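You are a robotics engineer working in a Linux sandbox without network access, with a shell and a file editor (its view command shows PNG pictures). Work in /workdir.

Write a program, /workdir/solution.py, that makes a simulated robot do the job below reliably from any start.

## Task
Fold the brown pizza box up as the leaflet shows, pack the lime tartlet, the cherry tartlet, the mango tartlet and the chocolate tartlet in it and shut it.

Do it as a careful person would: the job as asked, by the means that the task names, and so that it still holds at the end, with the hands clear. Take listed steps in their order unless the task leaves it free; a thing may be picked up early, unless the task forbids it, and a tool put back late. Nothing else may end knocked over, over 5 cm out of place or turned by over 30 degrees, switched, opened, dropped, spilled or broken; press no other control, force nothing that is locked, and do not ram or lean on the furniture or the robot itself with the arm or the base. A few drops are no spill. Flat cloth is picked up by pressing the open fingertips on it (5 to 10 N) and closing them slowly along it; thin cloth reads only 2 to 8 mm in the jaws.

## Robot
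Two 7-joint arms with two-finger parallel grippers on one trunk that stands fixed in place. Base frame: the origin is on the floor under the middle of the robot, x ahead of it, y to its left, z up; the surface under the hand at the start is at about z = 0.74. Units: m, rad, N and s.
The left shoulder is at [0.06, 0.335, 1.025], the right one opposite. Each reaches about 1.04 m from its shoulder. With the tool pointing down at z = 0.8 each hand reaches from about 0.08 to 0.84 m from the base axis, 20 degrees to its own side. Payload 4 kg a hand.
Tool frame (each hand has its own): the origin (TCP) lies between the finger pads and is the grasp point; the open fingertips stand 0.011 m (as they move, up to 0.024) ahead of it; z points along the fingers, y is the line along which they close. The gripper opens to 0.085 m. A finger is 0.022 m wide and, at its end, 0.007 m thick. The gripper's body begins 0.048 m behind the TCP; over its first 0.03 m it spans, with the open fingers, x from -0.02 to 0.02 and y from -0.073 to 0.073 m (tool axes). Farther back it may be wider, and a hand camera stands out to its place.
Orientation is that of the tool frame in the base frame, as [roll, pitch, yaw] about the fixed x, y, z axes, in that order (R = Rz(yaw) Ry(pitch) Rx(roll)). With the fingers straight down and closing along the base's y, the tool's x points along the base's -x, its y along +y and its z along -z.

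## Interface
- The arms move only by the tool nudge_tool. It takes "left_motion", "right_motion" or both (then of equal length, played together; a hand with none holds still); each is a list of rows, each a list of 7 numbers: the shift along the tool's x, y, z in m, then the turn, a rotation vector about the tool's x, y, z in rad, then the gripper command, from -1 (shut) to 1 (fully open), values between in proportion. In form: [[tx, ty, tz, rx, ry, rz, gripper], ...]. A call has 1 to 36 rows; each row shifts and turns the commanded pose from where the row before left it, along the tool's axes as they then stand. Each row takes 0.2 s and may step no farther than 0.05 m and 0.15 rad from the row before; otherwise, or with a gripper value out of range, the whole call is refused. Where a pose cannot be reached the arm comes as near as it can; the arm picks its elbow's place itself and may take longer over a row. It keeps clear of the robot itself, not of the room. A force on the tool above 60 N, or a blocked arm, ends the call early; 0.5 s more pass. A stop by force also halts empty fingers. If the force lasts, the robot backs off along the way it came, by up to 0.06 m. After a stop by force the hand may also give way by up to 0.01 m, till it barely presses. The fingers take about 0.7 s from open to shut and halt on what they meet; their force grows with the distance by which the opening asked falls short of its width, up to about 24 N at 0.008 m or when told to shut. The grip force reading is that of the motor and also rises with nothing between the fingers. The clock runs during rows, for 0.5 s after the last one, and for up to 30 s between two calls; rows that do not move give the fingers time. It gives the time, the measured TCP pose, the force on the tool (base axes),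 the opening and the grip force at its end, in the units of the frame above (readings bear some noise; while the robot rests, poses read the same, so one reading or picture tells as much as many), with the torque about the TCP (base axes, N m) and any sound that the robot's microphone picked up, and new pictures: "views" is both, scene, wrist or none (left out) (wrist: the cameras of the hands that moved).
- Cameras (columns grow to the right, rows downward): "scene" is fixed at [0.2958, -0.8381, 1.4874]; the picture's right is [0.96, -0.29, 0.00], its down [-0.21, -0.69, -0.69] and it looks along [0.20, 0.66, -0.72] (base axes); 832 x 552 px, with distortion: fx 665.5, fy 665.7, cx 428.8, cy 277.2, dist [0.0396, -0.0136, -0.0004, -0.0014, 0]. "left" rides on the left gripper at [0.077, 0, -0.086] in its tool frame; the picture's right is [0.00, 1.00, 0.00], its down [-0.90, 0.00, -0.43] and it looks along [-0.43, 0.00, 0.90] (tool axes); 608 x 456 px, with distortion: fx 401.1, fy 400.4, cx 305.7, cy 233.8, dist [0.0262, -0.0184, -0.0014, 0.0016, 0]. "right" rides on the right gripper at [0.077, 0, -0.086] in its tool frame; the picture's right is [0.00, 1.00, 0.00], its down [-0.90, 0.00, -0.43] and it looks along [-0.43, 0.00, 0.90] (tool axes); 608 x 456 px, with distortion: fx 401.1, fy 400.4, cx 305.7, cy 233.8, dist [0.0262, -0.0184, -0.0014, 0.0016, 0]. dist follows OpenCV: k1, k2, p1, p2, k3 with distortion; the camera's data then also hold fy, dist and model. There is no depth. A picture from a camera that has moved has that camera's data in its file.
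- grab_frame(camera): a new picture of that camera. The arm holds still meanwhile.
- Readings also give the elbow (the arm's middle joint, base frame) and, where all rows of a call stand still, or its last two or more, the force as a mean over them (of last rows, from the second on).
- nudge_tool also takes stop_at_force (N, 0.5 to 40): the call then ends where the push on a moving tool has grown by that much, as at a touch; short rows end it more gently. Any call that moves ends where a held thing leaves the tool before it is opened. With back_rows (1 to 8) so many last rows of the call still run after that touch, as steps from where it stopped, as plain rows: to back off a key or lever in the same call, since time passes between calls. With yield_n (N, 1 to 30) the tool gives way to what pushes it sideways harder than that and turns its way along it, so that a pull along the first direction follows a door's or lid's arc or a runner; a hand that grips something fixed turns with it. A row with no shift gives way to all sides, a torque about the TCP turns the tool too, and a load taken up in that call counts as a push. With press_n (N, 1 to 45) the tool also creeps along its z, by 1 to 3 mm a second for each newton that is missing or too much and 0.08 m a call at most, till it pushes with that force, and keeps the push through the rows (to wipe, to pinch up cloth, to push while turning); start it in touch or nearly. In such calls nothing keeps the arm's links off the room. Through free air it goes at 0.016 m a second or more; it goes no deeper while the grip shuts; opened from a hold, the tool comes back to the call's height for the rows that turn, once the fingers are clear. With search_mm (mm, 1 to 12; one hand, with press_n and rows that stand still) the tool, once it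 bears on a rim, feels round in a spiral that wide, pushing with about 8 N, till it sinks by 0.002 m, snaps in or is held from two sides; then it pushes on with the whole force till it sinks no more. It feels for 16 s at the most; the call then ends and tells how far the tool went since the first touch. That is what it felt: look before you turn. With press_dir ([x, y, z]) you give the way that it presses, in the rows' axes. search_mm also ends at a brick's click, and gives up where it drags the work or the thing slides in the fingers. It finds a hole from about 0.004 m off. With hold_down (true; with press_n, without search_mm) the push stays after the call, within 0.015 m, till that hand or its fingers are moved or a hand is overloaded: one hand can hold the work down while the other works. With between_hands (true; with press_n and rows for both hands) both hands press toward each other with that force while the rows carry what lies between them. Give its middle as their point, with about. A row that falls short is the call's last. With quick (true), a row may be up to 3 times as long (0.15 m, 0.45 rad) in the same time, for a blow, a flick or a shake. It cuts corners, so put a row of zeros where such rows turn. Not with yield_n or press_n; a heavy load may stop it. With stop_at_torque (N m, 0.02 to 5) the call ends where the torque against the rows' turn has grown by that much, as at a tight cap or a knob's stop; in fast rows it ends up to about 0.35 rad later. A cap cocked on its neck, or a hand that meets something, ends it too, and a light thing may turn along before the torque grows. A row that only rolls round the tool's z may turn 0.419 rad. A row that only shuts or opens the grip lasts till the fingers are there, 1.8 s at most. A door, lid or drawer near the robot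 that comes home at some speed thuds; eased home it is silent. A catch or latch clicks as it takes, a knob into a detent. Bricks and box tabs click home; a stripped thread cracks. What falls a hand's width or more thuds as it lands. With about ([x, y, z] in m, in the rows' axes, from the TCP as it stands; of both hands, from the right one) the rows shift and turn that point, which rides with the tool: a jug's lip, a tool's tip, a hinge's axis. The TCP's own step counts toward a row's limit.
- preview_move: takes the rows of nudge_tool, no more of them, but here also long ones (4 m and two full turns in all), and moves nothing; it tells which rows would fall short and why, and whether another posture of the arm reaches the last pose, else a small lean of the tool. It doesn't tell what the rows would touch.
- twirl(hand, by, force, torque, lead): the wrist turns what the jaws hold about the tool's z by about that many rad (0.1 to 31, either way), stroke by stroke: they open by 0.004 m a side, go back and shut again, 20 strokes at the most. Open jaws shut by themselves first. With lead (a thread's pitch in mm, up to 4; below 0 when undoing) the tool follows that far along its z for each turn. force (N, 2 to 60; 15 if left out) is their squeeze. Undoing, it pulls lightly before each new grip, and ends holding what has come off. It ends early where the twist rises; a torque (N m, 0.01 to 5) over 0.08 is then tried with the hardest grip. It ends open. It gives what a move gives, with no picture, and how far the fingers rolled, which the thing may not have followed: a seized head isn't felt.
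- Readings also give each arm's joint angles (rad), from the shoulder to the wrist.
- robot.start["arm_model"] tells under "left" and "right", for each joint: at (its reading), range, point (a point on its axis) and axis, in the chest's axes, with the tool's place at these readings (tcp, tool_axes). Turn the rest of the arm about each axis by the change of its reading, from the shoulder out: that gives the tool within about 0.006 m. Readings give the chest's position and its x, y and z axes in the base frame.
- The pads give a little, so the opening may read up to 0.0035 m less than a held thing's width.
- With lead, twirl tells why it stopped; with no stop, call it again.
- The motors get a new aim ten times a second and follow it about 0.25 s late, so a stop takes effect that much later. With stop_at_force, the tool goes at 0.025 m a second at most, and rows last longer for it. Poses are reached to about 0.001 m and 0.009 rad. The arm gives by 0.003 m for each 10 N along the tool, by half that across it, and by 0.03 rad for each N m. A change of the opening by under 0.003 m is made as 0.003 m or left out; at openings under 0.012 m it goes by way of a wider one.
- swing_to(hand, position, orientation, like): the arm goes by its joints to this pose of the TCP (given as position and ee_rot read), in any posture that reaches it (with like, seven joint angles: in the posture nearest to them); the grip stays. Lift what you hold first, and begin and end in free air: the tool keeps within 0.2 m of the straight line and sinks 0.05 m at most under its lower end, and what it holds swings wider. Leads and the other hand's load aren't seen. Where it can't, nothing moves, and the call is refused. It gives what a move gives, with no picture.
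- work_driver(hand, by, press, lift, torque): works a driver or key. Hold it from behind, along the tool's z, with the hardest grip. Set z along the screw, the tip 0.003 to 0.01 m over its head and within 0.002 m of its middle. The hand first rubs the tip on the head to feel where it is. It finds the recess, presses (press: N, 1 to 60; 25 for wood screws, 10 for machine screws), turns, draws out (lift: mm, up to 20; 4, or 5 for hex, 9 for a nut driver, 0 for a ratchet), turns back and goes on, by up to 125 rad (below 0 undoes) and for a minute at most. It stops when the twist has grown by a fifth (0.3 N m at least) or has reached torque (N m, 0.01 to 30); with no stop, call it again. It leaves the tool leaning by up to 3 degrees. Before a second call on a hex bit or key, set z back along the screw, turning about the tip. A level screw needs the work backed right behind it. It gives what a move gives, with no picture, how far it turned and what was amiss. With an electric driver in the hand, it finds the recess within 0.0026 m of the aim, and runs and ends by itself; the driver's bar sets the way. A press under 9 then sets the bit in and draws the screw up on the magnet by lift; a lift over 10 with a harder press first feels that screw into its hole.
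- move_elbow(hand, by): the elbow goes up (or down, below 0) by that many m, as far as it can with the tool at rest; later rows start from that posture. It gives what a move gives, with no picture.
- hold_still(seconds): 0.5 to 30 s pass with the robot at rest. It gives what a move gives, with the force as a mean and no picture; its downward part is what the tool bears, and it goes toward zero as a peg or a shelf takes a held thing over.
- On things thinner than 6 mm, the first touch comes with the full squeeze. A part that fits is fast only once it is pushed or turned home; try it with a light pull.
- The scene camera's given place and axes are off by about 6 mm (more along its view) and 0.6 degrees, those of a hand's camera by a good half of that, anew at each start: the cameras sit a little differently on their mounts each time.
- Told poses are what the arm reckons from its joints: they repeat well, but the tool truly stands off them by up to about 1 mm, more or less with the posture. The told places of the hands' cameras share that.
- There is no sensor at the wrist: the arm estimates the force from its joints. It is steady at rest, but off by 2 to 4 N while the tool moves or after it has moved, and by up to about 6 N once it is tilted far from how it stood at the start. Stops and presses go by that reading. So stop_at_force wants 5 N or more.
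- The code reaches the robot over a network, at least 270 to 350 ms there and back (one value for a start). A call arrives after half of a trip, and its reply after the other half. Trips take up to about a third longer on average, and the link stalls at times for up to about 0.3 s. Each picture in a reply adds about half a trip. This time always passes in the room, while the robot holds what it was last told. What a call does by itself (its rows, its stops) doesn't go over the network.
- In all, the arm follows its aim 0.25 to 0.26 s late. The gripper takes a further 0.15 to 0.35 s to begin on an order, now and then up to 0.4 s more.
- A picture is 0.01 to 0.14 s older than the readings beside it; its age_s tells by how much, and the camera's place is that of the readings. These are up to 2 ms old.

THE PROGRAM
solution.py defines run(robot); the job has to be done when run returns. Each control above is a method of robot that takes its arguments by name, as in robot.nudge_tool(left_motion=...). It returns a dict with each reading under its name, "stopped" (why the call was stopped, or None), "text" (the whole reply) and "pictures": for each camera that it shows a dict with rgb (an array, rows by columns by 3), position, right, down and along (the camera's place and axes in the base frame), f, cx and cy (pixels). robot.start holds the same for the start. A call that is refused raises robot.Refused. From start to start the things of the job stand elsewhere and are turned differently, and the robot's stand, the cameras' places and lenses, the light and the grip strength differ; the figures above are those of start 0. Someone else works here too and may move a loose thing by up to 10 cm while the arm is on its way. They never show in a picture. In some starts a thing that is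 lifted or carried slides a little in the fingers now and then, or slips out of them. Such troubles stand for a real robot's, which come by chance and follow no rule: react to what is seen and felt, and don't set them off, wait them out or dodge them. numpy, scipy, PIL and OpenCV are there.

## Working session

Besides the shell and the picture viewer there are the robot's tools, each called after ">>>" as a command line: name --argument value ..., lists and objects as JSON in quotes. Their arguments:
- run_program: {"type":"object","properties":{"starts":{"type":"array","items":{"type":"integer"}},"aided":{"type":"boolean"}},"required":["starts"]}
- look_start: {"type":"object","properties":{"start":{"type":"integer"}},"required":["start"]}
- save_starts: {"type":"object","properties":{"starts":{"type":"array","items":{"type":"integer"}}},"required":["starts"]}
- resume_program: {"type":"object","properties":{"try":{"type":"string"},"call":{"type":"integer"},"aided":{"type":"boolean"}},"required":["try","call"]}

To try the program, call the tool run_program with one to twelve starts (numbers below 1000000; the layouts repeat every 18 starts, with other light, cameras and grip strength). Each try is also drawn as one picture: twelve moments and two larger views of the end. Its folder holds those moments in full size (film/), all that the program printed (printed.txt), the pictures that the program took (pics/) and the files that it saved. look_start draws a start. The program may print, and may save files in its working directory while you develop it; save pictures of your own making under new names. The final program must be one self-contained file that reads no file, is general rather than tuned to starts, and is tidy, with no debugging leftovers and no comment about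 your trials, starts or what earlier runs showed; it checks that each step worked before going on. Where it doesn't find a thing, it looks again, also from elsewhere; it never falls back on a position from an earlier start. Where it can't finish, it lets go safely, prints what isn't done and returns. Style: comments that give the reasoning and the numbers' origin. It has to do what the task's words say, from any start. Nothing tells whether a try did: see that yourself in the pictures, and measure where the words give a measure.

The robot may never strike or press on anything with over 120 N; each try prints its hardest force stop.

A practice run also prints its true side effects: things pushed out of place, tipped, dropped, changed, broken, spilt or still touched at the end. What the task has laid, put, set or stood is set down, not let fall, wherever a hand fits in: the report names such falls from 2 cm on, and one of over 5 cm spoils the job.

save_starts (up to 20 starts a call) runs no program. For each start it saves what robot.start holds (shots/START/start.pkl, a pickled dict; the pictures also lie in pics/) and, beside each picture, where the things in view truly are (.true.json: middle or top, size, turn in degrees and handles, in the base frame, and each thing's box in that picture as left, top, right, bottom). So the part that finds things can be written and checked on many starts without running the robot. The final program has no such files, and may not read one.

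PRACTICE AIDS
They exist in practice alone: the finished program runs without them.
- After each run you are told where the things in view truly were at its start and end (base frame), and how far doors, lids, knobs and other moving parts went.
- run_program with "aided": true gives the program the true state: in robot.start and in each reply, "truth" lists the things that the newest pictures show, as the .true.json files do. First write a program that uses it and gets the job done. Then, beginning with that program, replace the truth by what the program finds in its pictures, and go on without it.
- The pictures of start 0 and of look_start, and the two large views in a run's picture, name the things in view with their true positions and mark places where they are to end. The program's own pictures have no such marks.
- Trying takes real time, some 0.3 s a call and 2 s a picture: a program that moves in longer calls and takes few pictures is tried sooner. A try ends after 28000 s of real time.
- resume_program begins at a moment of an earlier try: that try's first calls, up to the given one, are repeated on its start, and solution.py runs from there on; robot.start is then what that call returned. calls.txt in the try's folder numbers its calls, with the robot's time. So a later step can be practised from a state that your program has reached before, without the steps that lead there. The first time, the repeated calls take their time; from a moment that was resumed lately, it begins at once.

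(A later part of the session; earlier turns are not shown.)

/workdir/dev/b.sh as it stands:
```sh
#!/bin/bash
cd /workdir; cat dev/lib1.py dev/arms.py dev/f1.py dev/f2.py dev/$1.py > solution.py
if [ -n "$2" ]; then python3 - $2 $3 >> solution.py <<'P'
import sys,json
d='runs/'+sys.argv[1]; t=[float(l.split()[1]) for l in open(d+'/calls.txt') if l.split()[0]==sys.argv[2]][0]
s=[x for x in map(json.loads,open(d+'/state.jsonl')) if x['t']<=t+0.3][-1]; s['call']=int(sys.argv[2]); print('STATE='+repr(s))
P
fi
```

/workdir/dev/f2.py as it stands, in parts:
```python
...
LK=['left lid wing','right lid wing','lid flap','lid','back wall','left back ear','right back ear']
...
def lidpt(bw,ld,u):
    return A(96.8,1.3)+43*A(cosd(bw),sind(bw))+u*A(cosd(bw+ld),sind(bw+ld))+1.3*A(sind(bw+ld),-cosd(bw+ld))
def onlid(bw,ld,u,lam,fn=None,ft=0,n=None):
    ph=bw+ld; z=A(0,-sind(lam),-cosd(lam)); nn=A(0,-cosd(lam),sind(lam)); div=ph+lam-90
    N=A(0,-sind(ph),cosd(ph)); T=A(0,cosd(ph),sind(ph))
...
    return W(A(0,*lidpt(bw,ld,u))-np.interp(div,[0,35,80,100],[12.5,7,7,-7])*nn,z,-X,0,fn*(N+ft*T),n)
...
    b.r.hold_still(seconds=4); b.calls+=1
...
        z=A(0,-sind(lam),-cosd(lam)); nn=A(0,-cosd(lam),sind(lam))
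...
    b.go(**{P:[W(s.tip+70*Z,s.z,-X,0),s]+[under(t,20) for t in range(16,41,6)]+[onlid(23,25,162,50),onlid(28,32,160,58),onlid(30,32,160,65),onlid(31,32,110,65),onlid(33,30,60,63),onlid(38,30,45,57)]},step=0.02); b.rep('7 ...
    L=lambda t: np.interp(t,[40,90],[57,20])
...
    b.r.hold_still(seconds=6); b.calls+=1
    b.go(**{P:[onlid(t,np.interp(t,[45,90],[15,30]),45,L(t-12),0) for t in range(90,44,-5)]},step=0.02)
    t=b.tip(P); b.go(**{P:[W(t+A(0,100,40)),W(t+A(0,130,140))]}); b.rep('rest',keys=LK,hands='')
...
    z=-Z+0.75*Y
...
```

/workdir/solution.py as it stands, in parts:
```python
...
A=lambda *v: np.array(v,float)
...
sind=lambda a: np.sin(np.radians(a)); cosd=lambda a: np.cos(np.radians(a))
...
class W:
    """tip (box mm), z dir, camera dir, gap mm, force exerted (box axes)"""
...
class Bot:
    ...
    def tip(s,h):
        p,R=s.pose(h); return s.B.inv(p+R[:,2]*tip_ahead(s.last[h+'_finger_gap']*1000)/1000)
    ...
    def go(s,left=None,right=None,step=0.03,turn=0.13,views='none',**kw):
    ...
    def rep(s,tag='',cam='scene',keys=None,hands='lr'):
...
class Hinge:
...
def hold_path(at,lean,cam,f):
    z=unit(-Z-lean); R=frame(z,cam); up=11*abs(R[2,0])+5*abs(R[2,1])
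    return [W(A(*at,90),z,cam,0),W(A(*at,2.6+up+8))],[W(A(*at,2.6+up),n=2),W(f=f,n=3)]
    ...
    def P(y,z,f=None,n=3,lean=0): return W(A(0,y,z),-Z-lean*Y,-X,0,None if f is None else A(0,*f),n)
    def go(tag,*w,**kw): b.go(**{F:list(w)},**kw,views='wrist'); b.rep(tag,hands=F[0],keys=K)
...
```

```bash
cd /workdir
python3 - <<'P'
s=open('dev/f2.py').read()
a=s.index('def lid_up(b')
new='''def onlid(bw,ld,u,lam,fn=None,ft=0,n=None):
    ph=bw+ld; z=A(0,-sind(lam),-cosd(lam)); nn=A(0,-cosd(lam),sind(lam)); div=ph+lam-90
    N=A(0,-sind(ph),cosd(ph)); T=A(0,cosd(ph),sind(ph))
    fn=220/(u+np.interp(bw,[80,90],[30,0])) if fn is None else fn
    return W(A(0,*lidpt(bw,ld,u))-np.interp(div,[0,35,80,100],[12.5,7,7,-7])*nn,z,-X,0,fn*(N+ft*T),n)
def lid_up(b,P,H,fa=65):
    hp=hold_path((0,-55),-0.45*Y,-X,A(0,0,-25))
    def at(ph,r=14,gap=0,pull=3):
        bw=ph/2; a=A(0,cosd(ph+fa),sind(ph+fa))
        c=A(0,*lidpt(bw,ph-bw,182.9))+1.3*A(0,-sind(ph),cosd(ph))
        return W(c+r*a,-a,-X,gap,pull*A(0,cosd(ph),sind(ph))+1.2*min(1,ph/25)*A(0,-sind(ph),cosd(ph)))
    b.go(**{H:[W(A(0,-60,110),-Z)]+hp[0],P:[at(0,100,26,0),at(0,45,26,0)]})
    b.go(**{H:hp[1],P:[at(0,14,26,0),W(gap=0,n=6)]}); b.rep('pinch',keys=LK,hands=P[0])
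    b.go(**{P:[at(t) for t in (0,1,*range(4,65,4))]}); b.rep('top',keys=LK,hands=P[0])
    b.r.hold_still(seconds=4); b.calls+=1
    b.go(**{P:[at(t,pull=0) for t in range(60,23,-4)]+[W(gap=26,n=5),at(24,55,26,0)]}); b.rep('rest',keys=LK,hands=P[0])
    def under(ph,d,lam=48,off=0):
        z=A(0,-sind(lam),-cosd(lam)); nn=A(0,-cosd(lam),sind(lam))
        return W(A(0,*lidpt(ph/2,ph/2,184.2))+d*z-12.5*nn+off*Y,z,-X,0)
    s=under(16,20,off=45)
    b.go(**{P:[W(s.tip+70*Z,s.z,-X,0),s]+[under(t,20) for t in range(16,41,6)]+[onlid(23,25,162,50),onlid(28,32,160,58),onlid(30,32,160,65),onlid(31,32,110,65),onlid(33,30,60,63),onlid(38,30,45,57)]},step=0.02); b.rep('70',keys=LK,hands=P[0])
    L=lambda t: np.interp(t,[40,90],[57,20])
    b.go(**{P:[onlid(t,30,45,L(t)) for t in range(45,91,5)]+[onlid(90,35,45,20,6,0.4,3)]},step=0.02); b.rep('120',keys=LK,hands=P[0])
    b.r.hold_still(seconds=6); b.calls+=1
    b.go(**{P:[onlid(t,np.interp(t,[45,90],[15,30]),45,L(t-12),0) for t in range(90,44,-5)]},step=0.02)
    t=b.tip(P); b.go(**{P:[W(t+A(0,100,40)),W(t+A(0,130,140))]}); b.rep('rest',keys=LK,hands='')
def lower(b,P,H):
    z=-Z+0.75*Y
    b.go(**{H:[W(b.tip(H)+A(0,0,4),n=3),W(A(0,-60,100)),W(A(0,-99,80),z,-X,0),W(A(0,-99,47),n=4),W(f=A(0,3,-16),n=3)]})
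    L=lambda t: np.interp(t,[50,90],[57,20]); s=onlid(44,16,45,57,0)
    b.go(**{P:[W(s.tip+A(0,100,40),s.z),s]+[onlid(t,np.interp(t,[50,90],[19,30]),45,L(t)) for t in range(50,91,5)]},step=0.02); b.rep('120',keys=LK)
    b.go(**{P:[onlid(90,t,45,20,None,0.2) for t in range(33,61,3)]}); b.rep('150',keys=LK)
    b.go(**{H:[W(A(0,-103,52),n=3),W(A(0,-140,70)),W(A(0,-150,110),-Z+0.36*Y,Y)]})
    b.go(**{P:[onlid(90,t,45,20) for t in (62,64,66,68)]}); b.rep('158',keys=LK)
def tuck(b,P,H,fa=65):
    def at(ph,fl,r=22,off=0,n=None):
        d=A(0,cosd(ph+fl),sind(ph+fl)); out=A(0,sind(ph+fl),-cosd(ph+fl))
        c=A(0,*lidpt(88,ph-88,182.9))+1.3*A(0,-sind(ph),cosd(ph))+r*d+(1.3+off)*out
        lam=20; return W(c-11*A(0,cosd(lam),sind(lam)),A(0,sind(lam),-cosd(lam)),Y,0,-out*np.interp(fl,[fa,100],[0,235/r]),n)
    b.go(**{H:[at(158,fa,off=15),at(158,fa,n=3)]})
    fs=np.linspace(fa,102,9)[1:]
    b.go(**{H:[at(158,f,n=2) for f in fs],P:[onlid(90,68,45,20,np.interp(f,[fa,102],[5,13]),0.3*(f-fa)/37,2) for f in fs]}); b.rep('in',keys=LK)
    ps=np.linspace(158,171.2,8)[1:]
    b.go(**{H:[at(p,102,n=2) for p in ps],P:[onlid(90,p-90,45,20,13,0.3,2) for p in ps]}); b.rep('down',keys=LK)
    t=b.tip(H)
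    b.go(**{H:[W(t+A(0,-6,2),n=4),W(t+A(0,-25,8),n=2),W(A(0,-120,100))],P:[onlid(90,81,45,20,8,0,6)]}); b.rep('away',keys=LK)
    b.go(**{H:[W(A(0,-65,100),-Z),W(A(0,-65,75)),W(A(0,-65,45.5),n=8),W(f=-4*Z,n=3)],P:[W(b.tip(P)+A(0,20,40),n=4),W(A(0,180,130))]}); b.rep('press',keys=LK)
    b.r.hold_still(seconds=4); b.calls+=1
    b.go(**{H:[W(A(0,-65,55),n=5),W(A(0,-200,200))]}); b.rep('off',keys=LK,hands='')
    for i in range(2): b.r.hold_still(seconds=20); b.calls+=1; b.rep('later',keys=LK,hands='')
'''
open('dev/f2.py','w').write(s[:a]+new)
P
cat > dev/e29.py <<'E'
def main(robot):
    b=Bot(robot); P='left'; H='right'
    lid_up(b,P,H); lower(b,P,H); tuck(b,P,H)
E
dev/b.sh e29 047_start1 125; tail -c 300 solution.py
```

```text
0.09705224167807229, -0.038820896671228906], [-0.10452846326765347, 0.9233903984244705, 0.36935615936978816], [0.0, 0.37139067635410367, -0.9284766908852593]]]}, 'q': {'left': [0.215, 0.48, 0.059, 1.888, -0.072, 0.77, 1.351], 'right': [0.073, 0.932, -0.939, 1.492, 0.552, 0.817, 2.22]}, 'call': 125}
```

>>> resume_program --try "047_start1" --call 125 --aided true

```text
start 1: the program ran to its end; ended at 509 s after 40 calls; force stops 0; side effects: none; picture: runs/056_start1/film.png
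truly, at the start (base frame, m): brown pizza box middle [0.507, -0.097, 0.741], turned 6.0 degrees; lime tartlet middle [0.431, 0.328, 0.755], turned 153.0 degrees; brown pizza box inside top [0.507, -0.095, 0.743], turned 6.0 degrees; cherry tartlet middle [0.34, -0.35, 0.755], turned 63.0 degrees; mango tartlet middle [0.617, 0.35, 0.755], turned -73.0 degrees; chocolate tartlet middle [0.653, -0.421, 0.755], turned 80.0 degrees; brown pizza box front wall middle [0.52, -0.215, 0.741], turned to -0.0 degrees (shut 90.0, open 0.0); brown pizza box wall top middle [0.522, -0.239, 0.741], turned to 0.0 degrees (shut 90.0, open 0.0); brown pizza box inner wall middle [0.525, -0.264, 0.741], turned to 0.0 degrees (shut 90.0, open 0.0); brown pizza box left front ear middle [0.407, -0.228, 0.741], turned to -0.0 degrees (shut 90.0, open 0.0); brown pizza box right front ear middle [0.632, -0.205, 0.741], turned to -0.0 degrees (shut 90.0, open 0.0); brown pizza box left side middle [0.395, -0.109, 0.741], turned to 0.0 degrees (shut 90.0, open 0.0); brown pizza box right side middle [0.62, -0.085, 0.741], turned to 0.0 degrees (shut 90.0, open 0.0); brown pizza box lid middle [0.483, 0.133, 0.741], turned to 0.0 degrees (shut 90.0, open 0.0); brown pizza box left lid wing middle [0.38, 0.125, 0.741], turned to 0.0 degrees (shut 90.0, open 0.0); brown pizza box lid flap middle [0.472, 0.241, 0.741], turned to 0.0 degrees (shut 90.0, open 0.0)
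truly, at the end (base frame, m): brown pizza box middle [0.496, -0.052, 0.741], turned 6.0 degrees; lime tartlet middle [0.431, 0.328, 0.755], turned 153.0 degrees; brown pizza box inside top [0.496, -0.05, 0.743], turned 6.0 degrees; cherry tartlet middle [0.34, -0.35, 0.755], turned 63.0 degrees; mango tartlet middle [0.617, 0.35, 0.755], turned -73.0 degrees; chocolate tartlet middle [0.653, -0.421, 0.755], turned 80.0 degrees; brown pizza box lid middle [0.485, 0.057, 0.865], turned to 48.9 degrees (shut 90.0, open 0.0); brown pizza box lid flap middle [0.488, 0.025, 0.957], turned to 73.5 degrees (shut 90.0, open 0.0); brown pizza box right lid wing middle [0.572, 0.049, 0.865], turned to 92.3 degrees (shut 90.0, open 0.0); brown pizza box left lid wing middle [0.401, 0.031, 0.865], turned to 91.4 degrees (shut 90.0, open 0.0); brown pizza box back wall middle [0.485, 0.058, 0.758], turned to 50.5 degrees (shut 90.0, open 0.0); brown pizza box right back ear middle [0.553, 0.05, 0.763], turned to 86.5 degrees (shut 90.0, open 0.0); brown pizza box left back ear middle [0.419, 0.035, 0.763], turned to 86.5 degrees (shut 90.0, open 0.0); brown pizza box right side middle [0.587, -0.042, 0.763], turned to 89.7 degrees (shut 90.0, open 0.0); brown pizza box left side middle [0.405, -0.061, 0.763], turned to 89.7 degrees (shut 90.0, open 0.0); brown pizza box wall top middle [0.506, -0.145, 0.784], turned to 93.4 degrees (shut 90.0, open 0.0)
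truly, parts that move: brown pizza box front wall turns from 90 (shut) to 0 (open) degrees: -0 at the start, -0 to 90.6 on the way, 89.3 at the end; brown pizza box wall top turns from 90 (shut) to 0 (open) degrees: 0 at the start, 0 to 95 on the way, 93.4 at the end; brown pizza box inner wall turns from 90 (shut) to 0 (open) degrees: 0 at the start, 0 to 96.6 on the way, 89.3 at the end; brown pizza box left front ear turns from 90 (shut) to 0 (open) degrees: -0 at the start, -0 to -0 on the way, -0 at the end; brown pizza box right front ear turns from 90 (shut) to 0 (open) degrees: -0 at the start, -0 to -0 on the way, -0 at the end; brown pizza box left side turns from 90 (shut) to 0 (open) degrees: 0 at the start, 0 to 89.8 on the way, 89.7 at the end; brown pizza box right side turns from 90 (shut) to 0 (open) degrees: 0 at the start, 0 to 89.8 on the way, 89.7 at the end; brown pizza box lid turns from 90 (shut) to 0 (open) degrees: 0 at the start, 0 to 84.8 on the way, 48.9 at the end
[127] pinch |l [ -1.5 324.   16.6] F[-2.8  9.9 -1.4] lf=63.3 lid=0.0 rlw=94.5 llw=93.6 lbe=82.9 bw=-0.5 box[-2.6 -5.8] 6.0
[129] top |l [ -0.3 206.7 202. ] F[-0.6 -2.6  0.2] lf=68.2 lid=32.3 rlw=94.5 llw=93.6 lbe=83.1 bw=26.7 box[-2.6 -5.8] 7.0
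[132] rest |l [ -0.3 307.4 140.4] F[0.3 3.7 1.4] lf=66.9 lid=9.8 rlw=94.5 llw=93.6 lbe=83.1 bw=7.6 box[-2.6 -5.8] 7.0
[134] 70 |l [ -0.7 151.6  64. ] F[-0.3 -0.3  4. ] lid=34.9 bw=27.4 rlw=94.5 llw=93.6 lbe=83.3 lf=66.4 box[-1.6 -5.9] 7.0
[136] 120 |l [-0.7 76.1 80.4] F[-0.2 -1.4  0.9] lid=29.2 bw=89.2 rlw=94.5 llw=93.6 lbe=89.5 lf=66.3 box[-1.6 -5.9] 7.0
[140] rest lf=66.3 lbe=85.7 bw=42.6 lid=15.5 rlw=94.5 llw=93.6 box[-1.6 -5.9] 7.0
[143] 120 |l [ 0.7 81.2 80.8] F[-0.6 -1.6  2.7] |r [  -2.7 -100.6   39.6] F[-1.1  2.4  0.8] lid=29.3 bw=90.6 rlw=94.5 rbe=90.0 llw=93.6 lbe=90.0 lf=66.3 box[-3.9  1.4] 6.0
[145] 150 |l [-0.3 63.9 64.7] F[-0.4 -1.1 -0.2] |r [  -2.9 -100.4   39.8] F[-1.1  2.5  0.6] lid=59.8 bw=90.6 lf=66.3 lbe=90.1 rlw=94.5 llw=93.6 box[-4.   0.4] 6.0
[148] 158 |l [ 0.2 57.4 59.8] F[-1.5  0.9 -1.1] |r [   0.3 -151.4  110.7] F[-0.2  0.2  0.6] lid=67.7 bw=90.6 lf=66.3 lbe=90.0 rlw=94.5 llw=93.6 box[-3.4 -3.7] 6.0
[151] in |l [-0.8 57.2 58.8] F[-1.  -3.9 -4.2] |r [ -0.8 -83.7  87.7] F[-0.9  6.  -0.2] lf=129.7 lid=68.6 bw=90.6 lbe=90.0 rlw=94.5 llw=93.6 box[-4.4 -3.6] 6.0
[153] down |l [-0.5 48.3 52.4] F[-0.5 -5.3 -8.7] |r [ -1.  -90.7  48.8] F[-0.7  8.2 -2.8] lf=118.9 lid=84.0 bw=87.6 lbe=89.4 rlw=94.5 llw=93.6 box[-4.4 -3.6] 6.0
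[155] away |l [-0.4 47.6 52.1] F[-1.5  1.  -2.2] |r [  -0.3 -121.7  101. ] F[0.1 1.2 1.1] lid=84.8 bw=88.1 lf=91.5 lbe=89.4 rlw=94.5 llw=93.6 box[-4.4 -3.6] 6.0
[157] press |l [ -0.1 181.6 131.1] F[-0.2  1.6  1.6] |r [ -1.  -66.3  43.7] F[ 0.3 -0.4  0.5] lid=48.9 lf=73.5 rlw=92.3 llw=91.4 bw=50.5 rbe=86.5 lbe=86.5 box[-6.2 45.9] 6.0
[160] off lid=48.9 lf=73.5 rlw=92.3 llw=91.4 bw=50.5 rbe=86.5 lbe=86.5 box[-6.2 45.9] 6.0
[162] later lid=48.9 lf=73.5 rlw=92.3 llw=91.4 bw=50.5 rbe=86.5 lbe=86.5 box[-6.2 45.9] 6.0
[164] later lid=48.9 lf=73.5 rlw=92.3 llw=91.4 bw=50.5 rbe=86.5 lbe=86.5 box[-6.2 45.9] 6.0
```

```bash
cd /workdir; python3 - <<'P'
s=open('dev/f2.py').read()
a=s.index('def tuck(b')
new='''def tuck(b,P,H,fa=65,top=100):
    def at(ph,fl,r=23,off=0,n=None):
        d=A(0,cosd(ph+fl),sind(ph+fl)); out=A(0,sind(ph+fl),-cosd(ph+fl))
        c=A(0,*lidpt(90,ph-90,182.9))+1.3*A(0,-sind(ph),cosd(ph))+r*d+(1.3+off)*out
        lam=20; return W(c-11*A(0,cosd(lam),sind(lam)),A(0,sind(lam),-cosd(lam)),Y,0,-out*np.interp(fl,[fa,100],[0,140/r]),n)
    b.go(**{H:[at(158,fa,off=15),at(158,fa,n=3)]}); b.rep('at',keys=LK)
    fs=np.linspace(fa,top-6,7)[1:]
    b.go(**{H:[at(158,f,n=2) for f in fs],P:[onlid(90,68,45,20,np.interp(f,[fa,102],[5,11]),0.3*(f-fa)/37,2) for f in fs]}); b.rep('in',keys=LK)
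    ps=np.linspace(158,165,4)[1:]
    b.go(**{H:[at(p,np.interp(p,[158,165],[top-6,top]),n=2) for p in ps],P:[onlid(90,p-90,45,20,11,0.3,2) for p in ps]}); b.rep('165',keys=LK)
    ps=np.linspace(165,170.6,4)[1:]
    b.go(**{H:[at(p,top,n=2) for p in ps],P:[onlid(90,p-90,45,20,11,0.3,2) for p in ps]}); b.rep('down',keys=LK)
    t=b.tip(H)
    b.go(**{H:[W(t+A(0,-6,2),n=4),W(t+A(0,-25,8),n=2),W(A(0,-120,100))],P:[onlid(90,81,45,20,8,0,6)]}); b.rep('away',keys=LK)
    b.go(**{H:[W(A(0,-68,100),-Z+0.2*Y),W(A(0,-68,80)),W(A(0,-68,47.5),n=10),W(f=-3*Z,n=3)]}); b.rep('press',keys=LK)
    b.go(**{P:[W(b.tip(P)+A(0,20,40),n=4),W(A(0,180,130))]})
    b.r.hold_still(seconds=4); b.calls+=1
    b.go(**{H:[W(A(0,-65,55),n=5),W(A(0,-200,200))]}); b.rep('off',keys=LK,hands='')
    for i in range(2): b.r.hold_still(seconds=20); b.calls+=1; b.rep('later',keys=LK,hands='')
'''
open('dev/f2.py','w').write(s[:a]+new)
P
cat > dev/e29.py <<'E'
def main(robot):
    b=Bot(robot); P='left'; H='right'
    b.B.c=b.B(-3.4,-3.7,0)
    tuck(b,P,H)
E
dev/b.sh e29 056_start1 148
```

```text
(no output)
```

>>> resume_program --try "056_start1" --call 148 --aided true

```text
start 1: the program ran to its end; ended at 512 s after 20 calls; force stops 0; side effects: none; picture: runs/057_start1/film.png
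truly, at the start (base frame, m): brown pizza box middle [0.507, -0.097, 0.741], turned 6.0 degrees; lime tartlet middle [0.431, 0.328, 0.755], turned 153.0 degrees; brown pizza box inside top [0.507, -0.095, 0.743], turned 6.0 degrees; cherry tartlet middle [0.34, -0.35, 0.755], turned 63.0 degrees; mango tartlet middle [0.617, 0.35, 0.755], turned -73.0 degrees; chocolate tartlet middle [0.653, -0.421, 0.755], turned 80.0 degrees; brown pizza box front wall middle [0.52, -0.215, 0.741], turned to -0.0 degrees (shut 90.0, open 0.0); brown pizza box wall top middle [0.522, -0.239, 0.741], turned to 0.0 degrees (shut 90.0, open 0.0); brown pizza box inner wall middle [0.525, -0.264, 0.741], turned to 0.0 degrees (shut 90.0, open 0.0); brown pizza box left front ear middle [0.407, -0.228, 0.741], turned to -0.0 degrees (shut 90.0, open 0.0); brown pizza box right front ear middle [0.632, -0.205, 0.741], turned to -0.0 degrees (shut 90.0, open 0.0); brown pizza box left side middle [0.395, -0.109, 0.741], turned to 0.0 degrees (shut 90.0, open 0.0); brown pizza box right side middle [0.62, -0.085, 0.741], turned to 0.0 degrees (shut 90.0, open 0.0); brown pizza box lid middle [0.483, 0.133, 0.741], turned to 0.0 degrees (shut 90.0, open 0.0); brown pizza box left lid wing middle [0.38, 0.125, 0.741], turned to 0.0 degrees (shut 90.0, open 0.0); brown pizza box lid flap middle [0.472, 0.241, 0.741], turned to 0.0 degrees (shut 90.0, open 0.0)
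truly, at the end (base frame, m): brown pizza box middle [0.501, -0.104, 0.741], turned 6.0 degrees; lime tartlet middle [0.431, 0.328, 0.755], turned 153.0 degrees; cherry tartlet middle [0.34, -0.35, 0.755], turned 63.0 degrees; mango tartlet middle [0.617, 0.35, 0.755], turned -73.0 degrees; chocolate tartlet middle [0.653, -0.421, 0.755], turned 80.0 degrees; brown pizza box back wall middle [0.491, -0.007, 0.763], turned to 87.1 degrees (shut 90.0, open 0.0); brown pizza box wall top middle [0.511, -0.197, 0.784], turned to 93.4 degrees (shut 90.0, open 0.0); brown pizza box lid middle [0.501, -0.097, 0.784], turned to 93.3 degrees (shut 90.0, open 0.0); brown pizza box front wall middle [0.512, -0.201, 0.763], turned to 89.3 degrees (shut 90.0, open 0.0); brown pizza box lid flap middle [0.51, -0.189, 0.766], turned to 86.2 degrees (shut 90.0, open 0.0); brown pizza box inner wall middle [0.511, -0.194, 0.763], turned to 85.6 degrees (shut 90.0, open 0.0); brown pizza box right lid wing middle [0.586, -0.091, 0.767], turned to 94.4 degrees (shut 90.0, open 0.0); brown pizza box left lid wing middle [0.415, -0.109, 0.767], turned to 93.5 degrees (shut 90.0, open 0.0); brown pizza box right side middle [0.593, -0.095, 0.763], turned to 89.7 degrees (shut 90.0, open 0.0); brown pizza box left side middle [0.41, -0.114, 0.763], turned to 89.7 degrees (shut 90.0, open 0.0); box leaflet middle [0.819, -0.1, 0.873], turned -81.0 degrees
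truly, parts that move: brown pizza box front wall turns from 90 (shut) to 0 (open) degrees: -0 at the start, -0 to 90.6 on the way, 89.3 at the end; brown pizza box wall top turns from 90 (shut) to 0 (open) degrees: 0 at the start, 0 to 95 on the way, 93.4 at the end; brown pizza box inner wall turns from 90 (shut) to 0 (open) degrees: 0 at the start, 0 to 96.6 on the way, 85.6 at the end; brown pizza box left front ear turns from 90 (shut) to 0 (open) degrees: -0 at the start, -0 to -0 on the way, -0 at the end; brown pizza box right front ear turns from 90 (shut) to 0 (open) degrees: -0 at the start, -0 to -0 on the way, -0 at the end; brown pizza box left side turns from 90 (shut) to 0 (open) degrees: 0 at the start, 0 to 89.8 on the way, 89.7 at the end; brown pizza box right side turns from 90 (shut) to 0 (open) degrees: 0 at the start, 0 to 89.8 on the way, 89.7 at the end; brown pizza box lid turns from 90 (shut) to 0 (open) degrees: 0 at the start, 0 to 93.3 on the way, 93.3 at the end
[149] at |l [ 3.  61.  59.5] F[-1.5  1.2 -1.1] |r [   0.3 -102.7   94.8] F[-1.1  0.5  0.7] lf=66.3 lid=67.4 bw=90.6 lbe=90.0 rlw=94.5 llw=93.6 box[-0.  0.] 6.0
[151] in |l [-0.3 56.8 58.9] F[-1.1 -2.8 -2.2] |r [ -0.1 -92.3  87.7] F[-1.1  4.5 -0.7] lf=100.3 lid=69.5 bw=90.4 lbe=89.8 rlw=94.5 llw=93.6 box[-2.3 -2.7] 6.0
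[153] 165 |l [-0.6 50.9 55.5] F[-0.3 -3.6 -4.5] |r [ -0.3 -93.7  65.8] F[-0.3  5.3  0.2] lf=110.8 lid=76.3 bw=90.6 lbe=90.0 rlw=94.5 llw=93.6 box[-2.3 -2.7] 6.0
[155] down |l [-1.  47.2 51.8] F[-0.6 -3.5 -4.3] |r [ -0.4 -95.   47.7] F[-0.8  4.7  0.4] lf=111.3 lid=82.3 bw=90.4 lbe=89.8 rlw=94.5 llw=93.6 box[-3.3 -2.6] 6.0
[157] away |l [-1.4 46.9 51.2] F[-1.3  0.3 -2.5] |r [  -0.3 -121.7  101.3] F[0.3 1.4 1.4] lid=83.9 bw=89.9 lf=93.5 lbe=89.5 rlw=94.5 llw=93.6 box[-3.3 -2.6] 6.0
[159] press |l [-1.2 47.5 49.5] F[-0.4  2.8  2.1] |r [ -0.9 -69.5  47. ] F[-0.5 -0.3 -0.2] lf=86.2 lid=93.3 bw=87.1 lbe=89.3 rlw=94.4 llw=93.5 box[-3.3 -2.6] 6.0
[163] off bw=87.1 lbe=89.3 lid=93.3 lf=86.2 rlw=94.4 llw=93.5 box[-3.3 -2.6] 6.0
[165] later bw=87.1 lbe=89.3 lid=93.3 lf=86.2 rlw=94.4 llw=93.5 box[-3.3 -2.6] 6.0
[167] later bw=87.1 lbe=89.3 lid=93.3 lf=86.2 rlw=94.4 llw=93.5 box[-3.3 -2.6] 6.0
```

```bash
cd /workdir
for i in 12 13 14 16 18 20; do echo "--- e$i"; cat dev/e$i.py; done; grep -h "^\[" runs/03[0-2]*/printed.txt | cut -c1-200 | head -50
```

```text
--- e12
def main(robot):
    b=Bot(robot,Box(truth(robot.start))); tray(b,'right','left'); front_up(b,'right','left'); front_release(b,'right'); front_over(b,'right','left')
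--- e13
def main(robot):
    b=Bot(robot,Box({'box':{'centre':[0.507,-0.097,0],'yaw':6}})); p,h='right','left'
    hg=Hinge(A(91.4,0,1.3),X,43.3); cam=-X; u=X; Ty=6; N=15
    hold=hold_path((-40,0),-0.42*X,-X,A(8,0,-36)); deg=lambda mm: np.degrees(np.arcsin(mm/hg.L))
    R=lambda t: b.rep(t,keys=['right side'],hands='r')
    def f(t):
        T=Ty*min(1,0.13+0.095*t); n=min(N,1.15*Ty/max(sind(t),0.01)); return -n*u+Z*max(0,(T-n*sind(t))/cosd(t))
    s=hg.at(0,0,0,cam,off=7)
    b.go(**{h:hold[0],p:[W(s.tip+90*Z,s.z,cam,0),W(s.tip+8*Z)]})
    b.go(**{h:hold[1],p:[hg.at(0,0,0,cam,-2*Z,3,off=5)]}); R('down')
    b.go(**{p:[hg.at(0,0,0,cam,-2*Z,2),W(f=-N*u-2*Z,n=3)]}); R('push')
    b.go(**{p:[hg.at(t,0,0,cam,f(t)) for t in deg(A(0,0.8,1.6,2.4,2.4))]}); R('up')
    d=(b.tip(p)-hg.at(deg(2.4),0,0,cam).tip)@u; hg.H=hg.H+d*u; t=deg(1.1)
    b.go(**{p:[hg.at(t,0,0,cam,-N*u,2)]}); R('lower')
    b.go(**{p:[hg.at(t,0,0,cam,None,3,off=2)]}); R('release')
    b.go(**{p:[hg.at(0,0,0,cam,-2*Z,2,off=2),hg.at(0,0,0,cam,-2*Z)]}); R('down')
    b.go(**{p:[W(f=-N*u-2*Z,n=3)]}); R('push')
    for ts in ((1,2),(3,4.5)):
        b.go(**{p:[hg.at(t,0,1,cam,f(t)) for t in deg(A(*ts))]}); R('up')
    b.go(**{p:[hg.at(t,0,0,cam,-N*u-3*Z,3) for t in (0,)]+[hg.at(0,0,0,cam,-2*Z,3,off=2)]}); R('reset')
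    N=23
    b.go(**{p:[hg.at(0,0,0,cam,-2*Z,2),W(f=-N*u-2*Z,n=3)]}); R('push')
    for ts in ((0,1,2,3),(4.5,6),(8,10),(12,15),(18,21)):
        b.go(**{p:[hg.at(t,0,0,cam,-N*hg.rad(t)+Ty*min(1,0.13+0.095*t)*hg.tan(t)) for t in deg(A(*ts))]}); R('up')
    b.rep('end')
--- e14
def main(robot):
    b=Bot(robot); F='right'; x=0
    def at(al,r=34,n=None,f=None):
        a2=min(0.8*al,95,90+(180-al)/3); c=A(-96.6,44.2)+6.9*A(sind(a2),cosd(a2))+r*A(sind(al),cosd(al))+1.3*A(-cosd(al),sind(al))
        return W(A(x,c[0]+np.interp(al,[20,60,80,100,150,180],[-11,-7,-6,6,7,10]),c[1]),-Z,-X,0,f,n)
    b.go(**{F:[W(gap=0,n=5),W(A(0,-180,62)),W(A(0,-140,68)),W(A(0,-115,76))]+[at(a) for a in (10,20,30,40,50,60)]}); b.rep('60')
    for als in ((70,80,90),(100,110,120),(130,140),(150,160),(170,180)):
        b.go(**{F:[at(a,n=2,f=6*A(0,cosd(a),-sind(a))) for a in als]},views='wrist'); b.rep(f'{als[-1]}',hands=F[0])
    b.go(**{F:[W(f=-15*Y,n=4)]},views='wrist'); b.rep(f'push',hands=F[0])
--- e16
def main(robot):
    b=Bot(robot); F='right'; L='left'; t=b.tip(F); K=['inner wall','wall top','front wall','left side','left front ear']
    h=b.tip(L); z=unit(-Z-0.12*Y)
    b.go(**{L:[W(h+A(0,0,1.0),unit(-Z-0.6*Y),-X,0,A(0,4,-38),8)],F:[W(t+A(0,-2,0),z,-X,0,A(0,-10,0),8)]}); b.rep('lean',hands='r',keys=K)
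    t=b.tip(F); t[2]=6
    for f in ((-13,-12),(-13,-22),(-13,-30),(-13,-40)):
        b.go(**{F:[W(t,z,-X,0,A(0,*f),4)]},views='wrist'); b.rep(str(f),hands='r',keys=K)
    t=b.tip(F)
    b.go(**{F:[W(t+A(0,3,0),n=3),W(t+A(0,15,3),n=4),W(t+A(0,25,15),n=4),W(t+A(0,25,70),n=4)]},views='wrist'); b.rep('off',hands='r',keys=K)
--- e18
def wallpt(fw,wt,iw,r):
    a1=fw-90; a2=a1+wt; al=a2+iw
    return A(-96.6,1.3)+42.9*A(sind(a1),cosd(a1))+6.9*A(sind(a2),cosd(a2))+r*A(sind(al),cosd(al))+1.3*A(-cosd(al),sind(al)),al
def main(robot):
    b=Bot(robot); F='right'; L='left'; K=['inner wall','wall top','front wall','left side','left front ear','right front ear']
    h=b.tip(L)
    def at(fw,wt,iw,r,f=None,n=2,lean=0):
        c,al=wallpt(fw,wt,iw,r)
        return W(A(0,c[0]+(11 if al>90 else -11),c[1]-11*lean),-Z-lean*Y,Y,0,0.22/(r+3)*1000*A(0,cosd(al),-sind(al)) if f is None else A(0,*f),n)
    def P(y,z,f,n=3,lean=0): return W(A(0,y,z),-Z-lean*Y,Y,0,A(0,*f),n)
    b.go(**{F:[at(90,85,15,20,(1,-7),3),at(90,85,15,38,(3,-4),4),at(90,85,35,38),at(90,85,50,38),at(90,85,62,38,lean=0.05)]},views='wrist'); b.rep('e',hands='r',keys=K)
    b.go(**{F:[at(90,85,75,36,(-9,3),lean=0.1),at(90,76,94,36,(-14,6),3,lean=0.12)],L:[W(h,unit(-Z-0.4*Y),-X,0,A(0,9,-42),5)]},views='wrist'); b.rep('f',hands='r',keys=K)
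    b.go(**{F:[at(90,70,110,36,(-19,8),4,lean=0.12)],L:[W(f=A(0,13,-42),n=4)]},views='wrist'); b.rep('g',hands='r',keys=K)
    b.go(**{F:[at(90,70,112,36,(-25,10),4,lean=0.12)]},views='wrist'); b.rep('h',hands='r',keys=K)
    b.go(**{F:[P(-74,10,(0,0)),P(-60,14,(0,0)),P(-55,70,(0,0))]},views='wrist'); b.rep('off',hands='r',keys=K)
--- e20
def main(robot):
    b=Bot(robot,Box(truth(robot.start))); tray(b,'right','left'); front_up(b,'right','left'); front_release(b,'right')
[3] bite -0.8 |r [-144.9   -0.2    2.9] F[19.4  1.1  1. ] ls=3.9 box[ 1.  -0.1] 6.0
[6] bite -0.5 |r [-137.2    0.1   24.6] F[15.2  1.2 -2.4] ls=36.1 box[ 1.  -0.1] 6.0
[10] top |r [-79.3  -0.1  24.1] F[ 5.5  1.4 -2.3] ls=134.4 box[ 1.  -0.1] 6.0
[13] side ls=79.4 box[0. 0.] 6.0
[19] bite -0.9 |r [144.8  -1.    2.6] F[-19.9   1.    0.8] rs=3.7 ls=79.4 box[0. 0.] 6.0
[22] bite -0.6 |r [137.   -0.3  24.5] F[-18.1  -0.6  -4.6] rs=35.1 ls=79.4 box[-1.   0.1] 6.0
[26] top |r [78.1 -0.2 24.5] F[-6.  -1.5 -2.4] rs=135.2 ls=79.4 rbe=-1.8 rfe=-1.8 box[0. 0.] 6.0
[29] side rs=80.0 ls=79.4 box[0. 0.] 6.0
[38] ears rfe=83.6 rs=75.7 lfe=82.5 box[0. 0.] 6.0
[47] ears rbe=83.5 rfe=83.6 lfe=82.5 rs=75.3 lbe=82.9 box[0. 0.] 6.0
[52] bite -1.5 |r [   0.  -197.5    2.3] F[ 0.4 11.2  1.8] fw=1.9 rbe=83.5 lbe=82.9 rs=75.3 ls=76.8 rfe=83.6 lfe=82.5 box[0. 0.] 6.0
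[55] bite -2.0 |r [   0.1 -186.8   39.3] F[-0.8  7.8  0.1] iw=10.7 wt=12.1 fw=15.9 rbe=83.5 lbe=82.9 rs=75.3 ls=76.8 rfe=83.6 lfe=82.5 box[-1.   0.1] 6.0
[58] up |l [ 0.4 29.8  2.5] F[ -2.4  -3.9 -22.9] |r [ -0.6 -90.2  82.3] F[-0.4  1.6 -0.3] iw=7.3 wt=21.7 fw=88.8 rbe=83.5 lbe=82.9 rs=75.3 rfe=91.5 lfe=91.1 ls=76.7 box[-0.9  1.1] 6.0
[10] side ls=79.2 box[0. 0.] 6.0
[23] side rs=79.9 ls=79.2 box[-1.   0.1] 6.0
[32] ears rfe=84.2 rs=76.3 lfe=81.5 box[-1.   0.1] 6.0
[41] ears rbe=84.0 rfe=84.2 lfe=81.5 rs=75.8 lbe=83.1 box[-1.   0.1] 6.0
[50] up |l [-0.5 30.5  2.6] F[ -1.7  -2.6 -23.9] |r [ -0.8 -88.9  83.2] F[-0.3  2.7 -1.1] iw=7.4 wt=25.0 fw=87.5 rbe=83.9 lbe=83.1 rs=75.8 rfe=90.2 ls=76.5 lfe=90.0 box[-0.9  1.1] 6.0
[52] rest |l [-0.5 30.5  2.6] F[ -1.8  -2.6 -24.3] |r [  -0.5 -203.2   96. ] F[ 1.1 -0.2 -0.2] rbe=83.9 lbe=83.1 rs=75.8 ls=76.5 wt=13.5 fw=43.2 rfe=84.2 lfe=81.5 box[-1.9  1.2] 6.0
[54] 60 |l [-0.5 30.3  2.6] F[ -2.1  -2.3 -23.6] |r [ -0.  -96.9  70.2] F[ 0.5  2.2 -4.6] iw=12.9 wt=32.8 fw=92.5 rbe=83.9 rfe=99.4 lbe=83.1 lfe=99.5 rs=76.1 ls=76.2 box[-1.9  1.2] 6.0
[56] 90 gap 0.0476 |r [  0.4 -83.4  53. ] F[-0.1 -0.3 -7.7] iw=14.2 wt=49.7 fw=93.6 rfe=107.9 lfe=107.9 rbe=83.9 lbe=83.1 rs=77.8 ls=77.7 box[-1.9  1.2] 6.0
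[58] 120 gap 0.0412 |r [  1.  -80.7  33.3] F[-0.9  4.5 -5.8] iw=11.0 wt=57.8 fw=92.6 rfe=106.6 lfe=106.6 rbe=83.9 lbe=83.1 rs=80.5 ls=80.5 box[-1.9  1.2] 6.0
[60] 150 gap 0.0364 |r [  1.3 -85.7  28.6] F[  4.1   4.4 -23.5] wt=57.9 iw=12.8 fw=89.0 rfe=100.1 lfe=100.2 rbe=83.9 lbe=83.1 rs=80.5 ls=80.4 box[-1.9  1.2] 6.0
[62] 170 gap 0.0376 |r [  1.6 -89.1  26. ] F[  3.9   1.3 -24.9] wt=62.5 iw=16.9 fw=83.5 rfe=94.2 lfe=94.3 rbe=83.9 lbe=83.1 rs=81.0 ls=80.9 box[-1.9  1.2] 6.0
[64] 180 gap 0.0376 |r [  1.6 -94.2  25. ] F[  3.    2.3 -22.7] wt=67.3 iw=19.4 fw=77.0 rfe=87.0 lfe=87.1 rbe=83.9 lbe=83.1 rs=82.0 ls=82.0 box[-0.9  1.1] 6.0
[66] pinch gap 0.0376 |r [  1.7 -94.5  24.9] F[  2.8   3.3 -23.7] wt=67.8 iw=19.4 fw=76.6 rfe=86.9 lfe=86.9 rbe=83.9 lbe=83.1 rs=82.1 ls=82.1 box[-0.9  1.1] 6.0
[68] open |r [  1.7 -95.6  24.4] F[  4.3   3.7 -24.6] wt=69.6 iw=19.3 fw=75.0 rfe=86.6 lfe=86.6 rbe=83.9 lbe=83.0 rs=82.2 ls=82.2 box[-0.9  1.1] 6.0
[54] 60 |l [-0.4 30.2  2.4] F[ -2.2  -2.2 -23.5] |r [ -0.2 -70.1  70.7] F[ 0.7  2.5 -6.7] iw=14.5 wt=33.8 fw=92.5 rbe=83.9 lbe=83.1 rfe=99.8 lfe=99.8 rs=76.4 ls=76.4 box[-1.9  1.2] 6.0
[56] 90 |r [ -0.4 -60.9  51.5] F[  2.6   7.9 -13.9] iw=30.5 wt=52.6 fw=93.3 rfe=111.1 lfe=111.1 rbe=83.9 lbe=83.1 rs=81.1 ls=81.1 box[-1.9  1.2] 6.0
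[58] 120 |r [  0.5 -58.2  45.4] F[  7.6   7.9 -38.2] iw=57.1 wt=40.9 fw=92.4 rfe=108.8 lfe=108.8 rbe=83.9 lbe=83.1 rs=83.0 ls=83.0 box[-1.9  1.2] 6.0
[60] 140 |r [  0.4 -60.3  41.7] F[ 11.2   1.8 -47.7] iw=76.0 wt=32.0 fw=91.6 rfe=104.9 lfe=105.0 rbe=83.9 lbe=83.1 rs=84.6 ls=84.7 box[-0.9  1.1] 6.0
[62] 160 |r [ -2.4 -68.6  13.2] F[ 2.2 -5.7 -4.2] iw=102.2 wt=61.9 fw=88.7 rfe=89.4 rbe=83.9 lbe=83.1 rs=86.9 ls=86.9 box[-0.9  1.1] 6.0
[64] 180 |r [ -2.  -76.   11.1] F[ 1.6 -8.1 -1.2] iw=113.4 wt=64.3 fw=90.0 rfe=89.6 rbe=83.9 lbe=83.1 rs=87.8 ls=87.8 box[-1.1 -0.9] 6.0
[66] push |r [ -1.7 -79.8  11.5] F[  0.8 -13.9  -2. ] iw=114.1 wt=64.3 fw=90.1 rfe=89.6 rbe=83.9 lbe=83.0 rs=87.8 ls=87.8 box[-1.4 -3.9] 6.0
```

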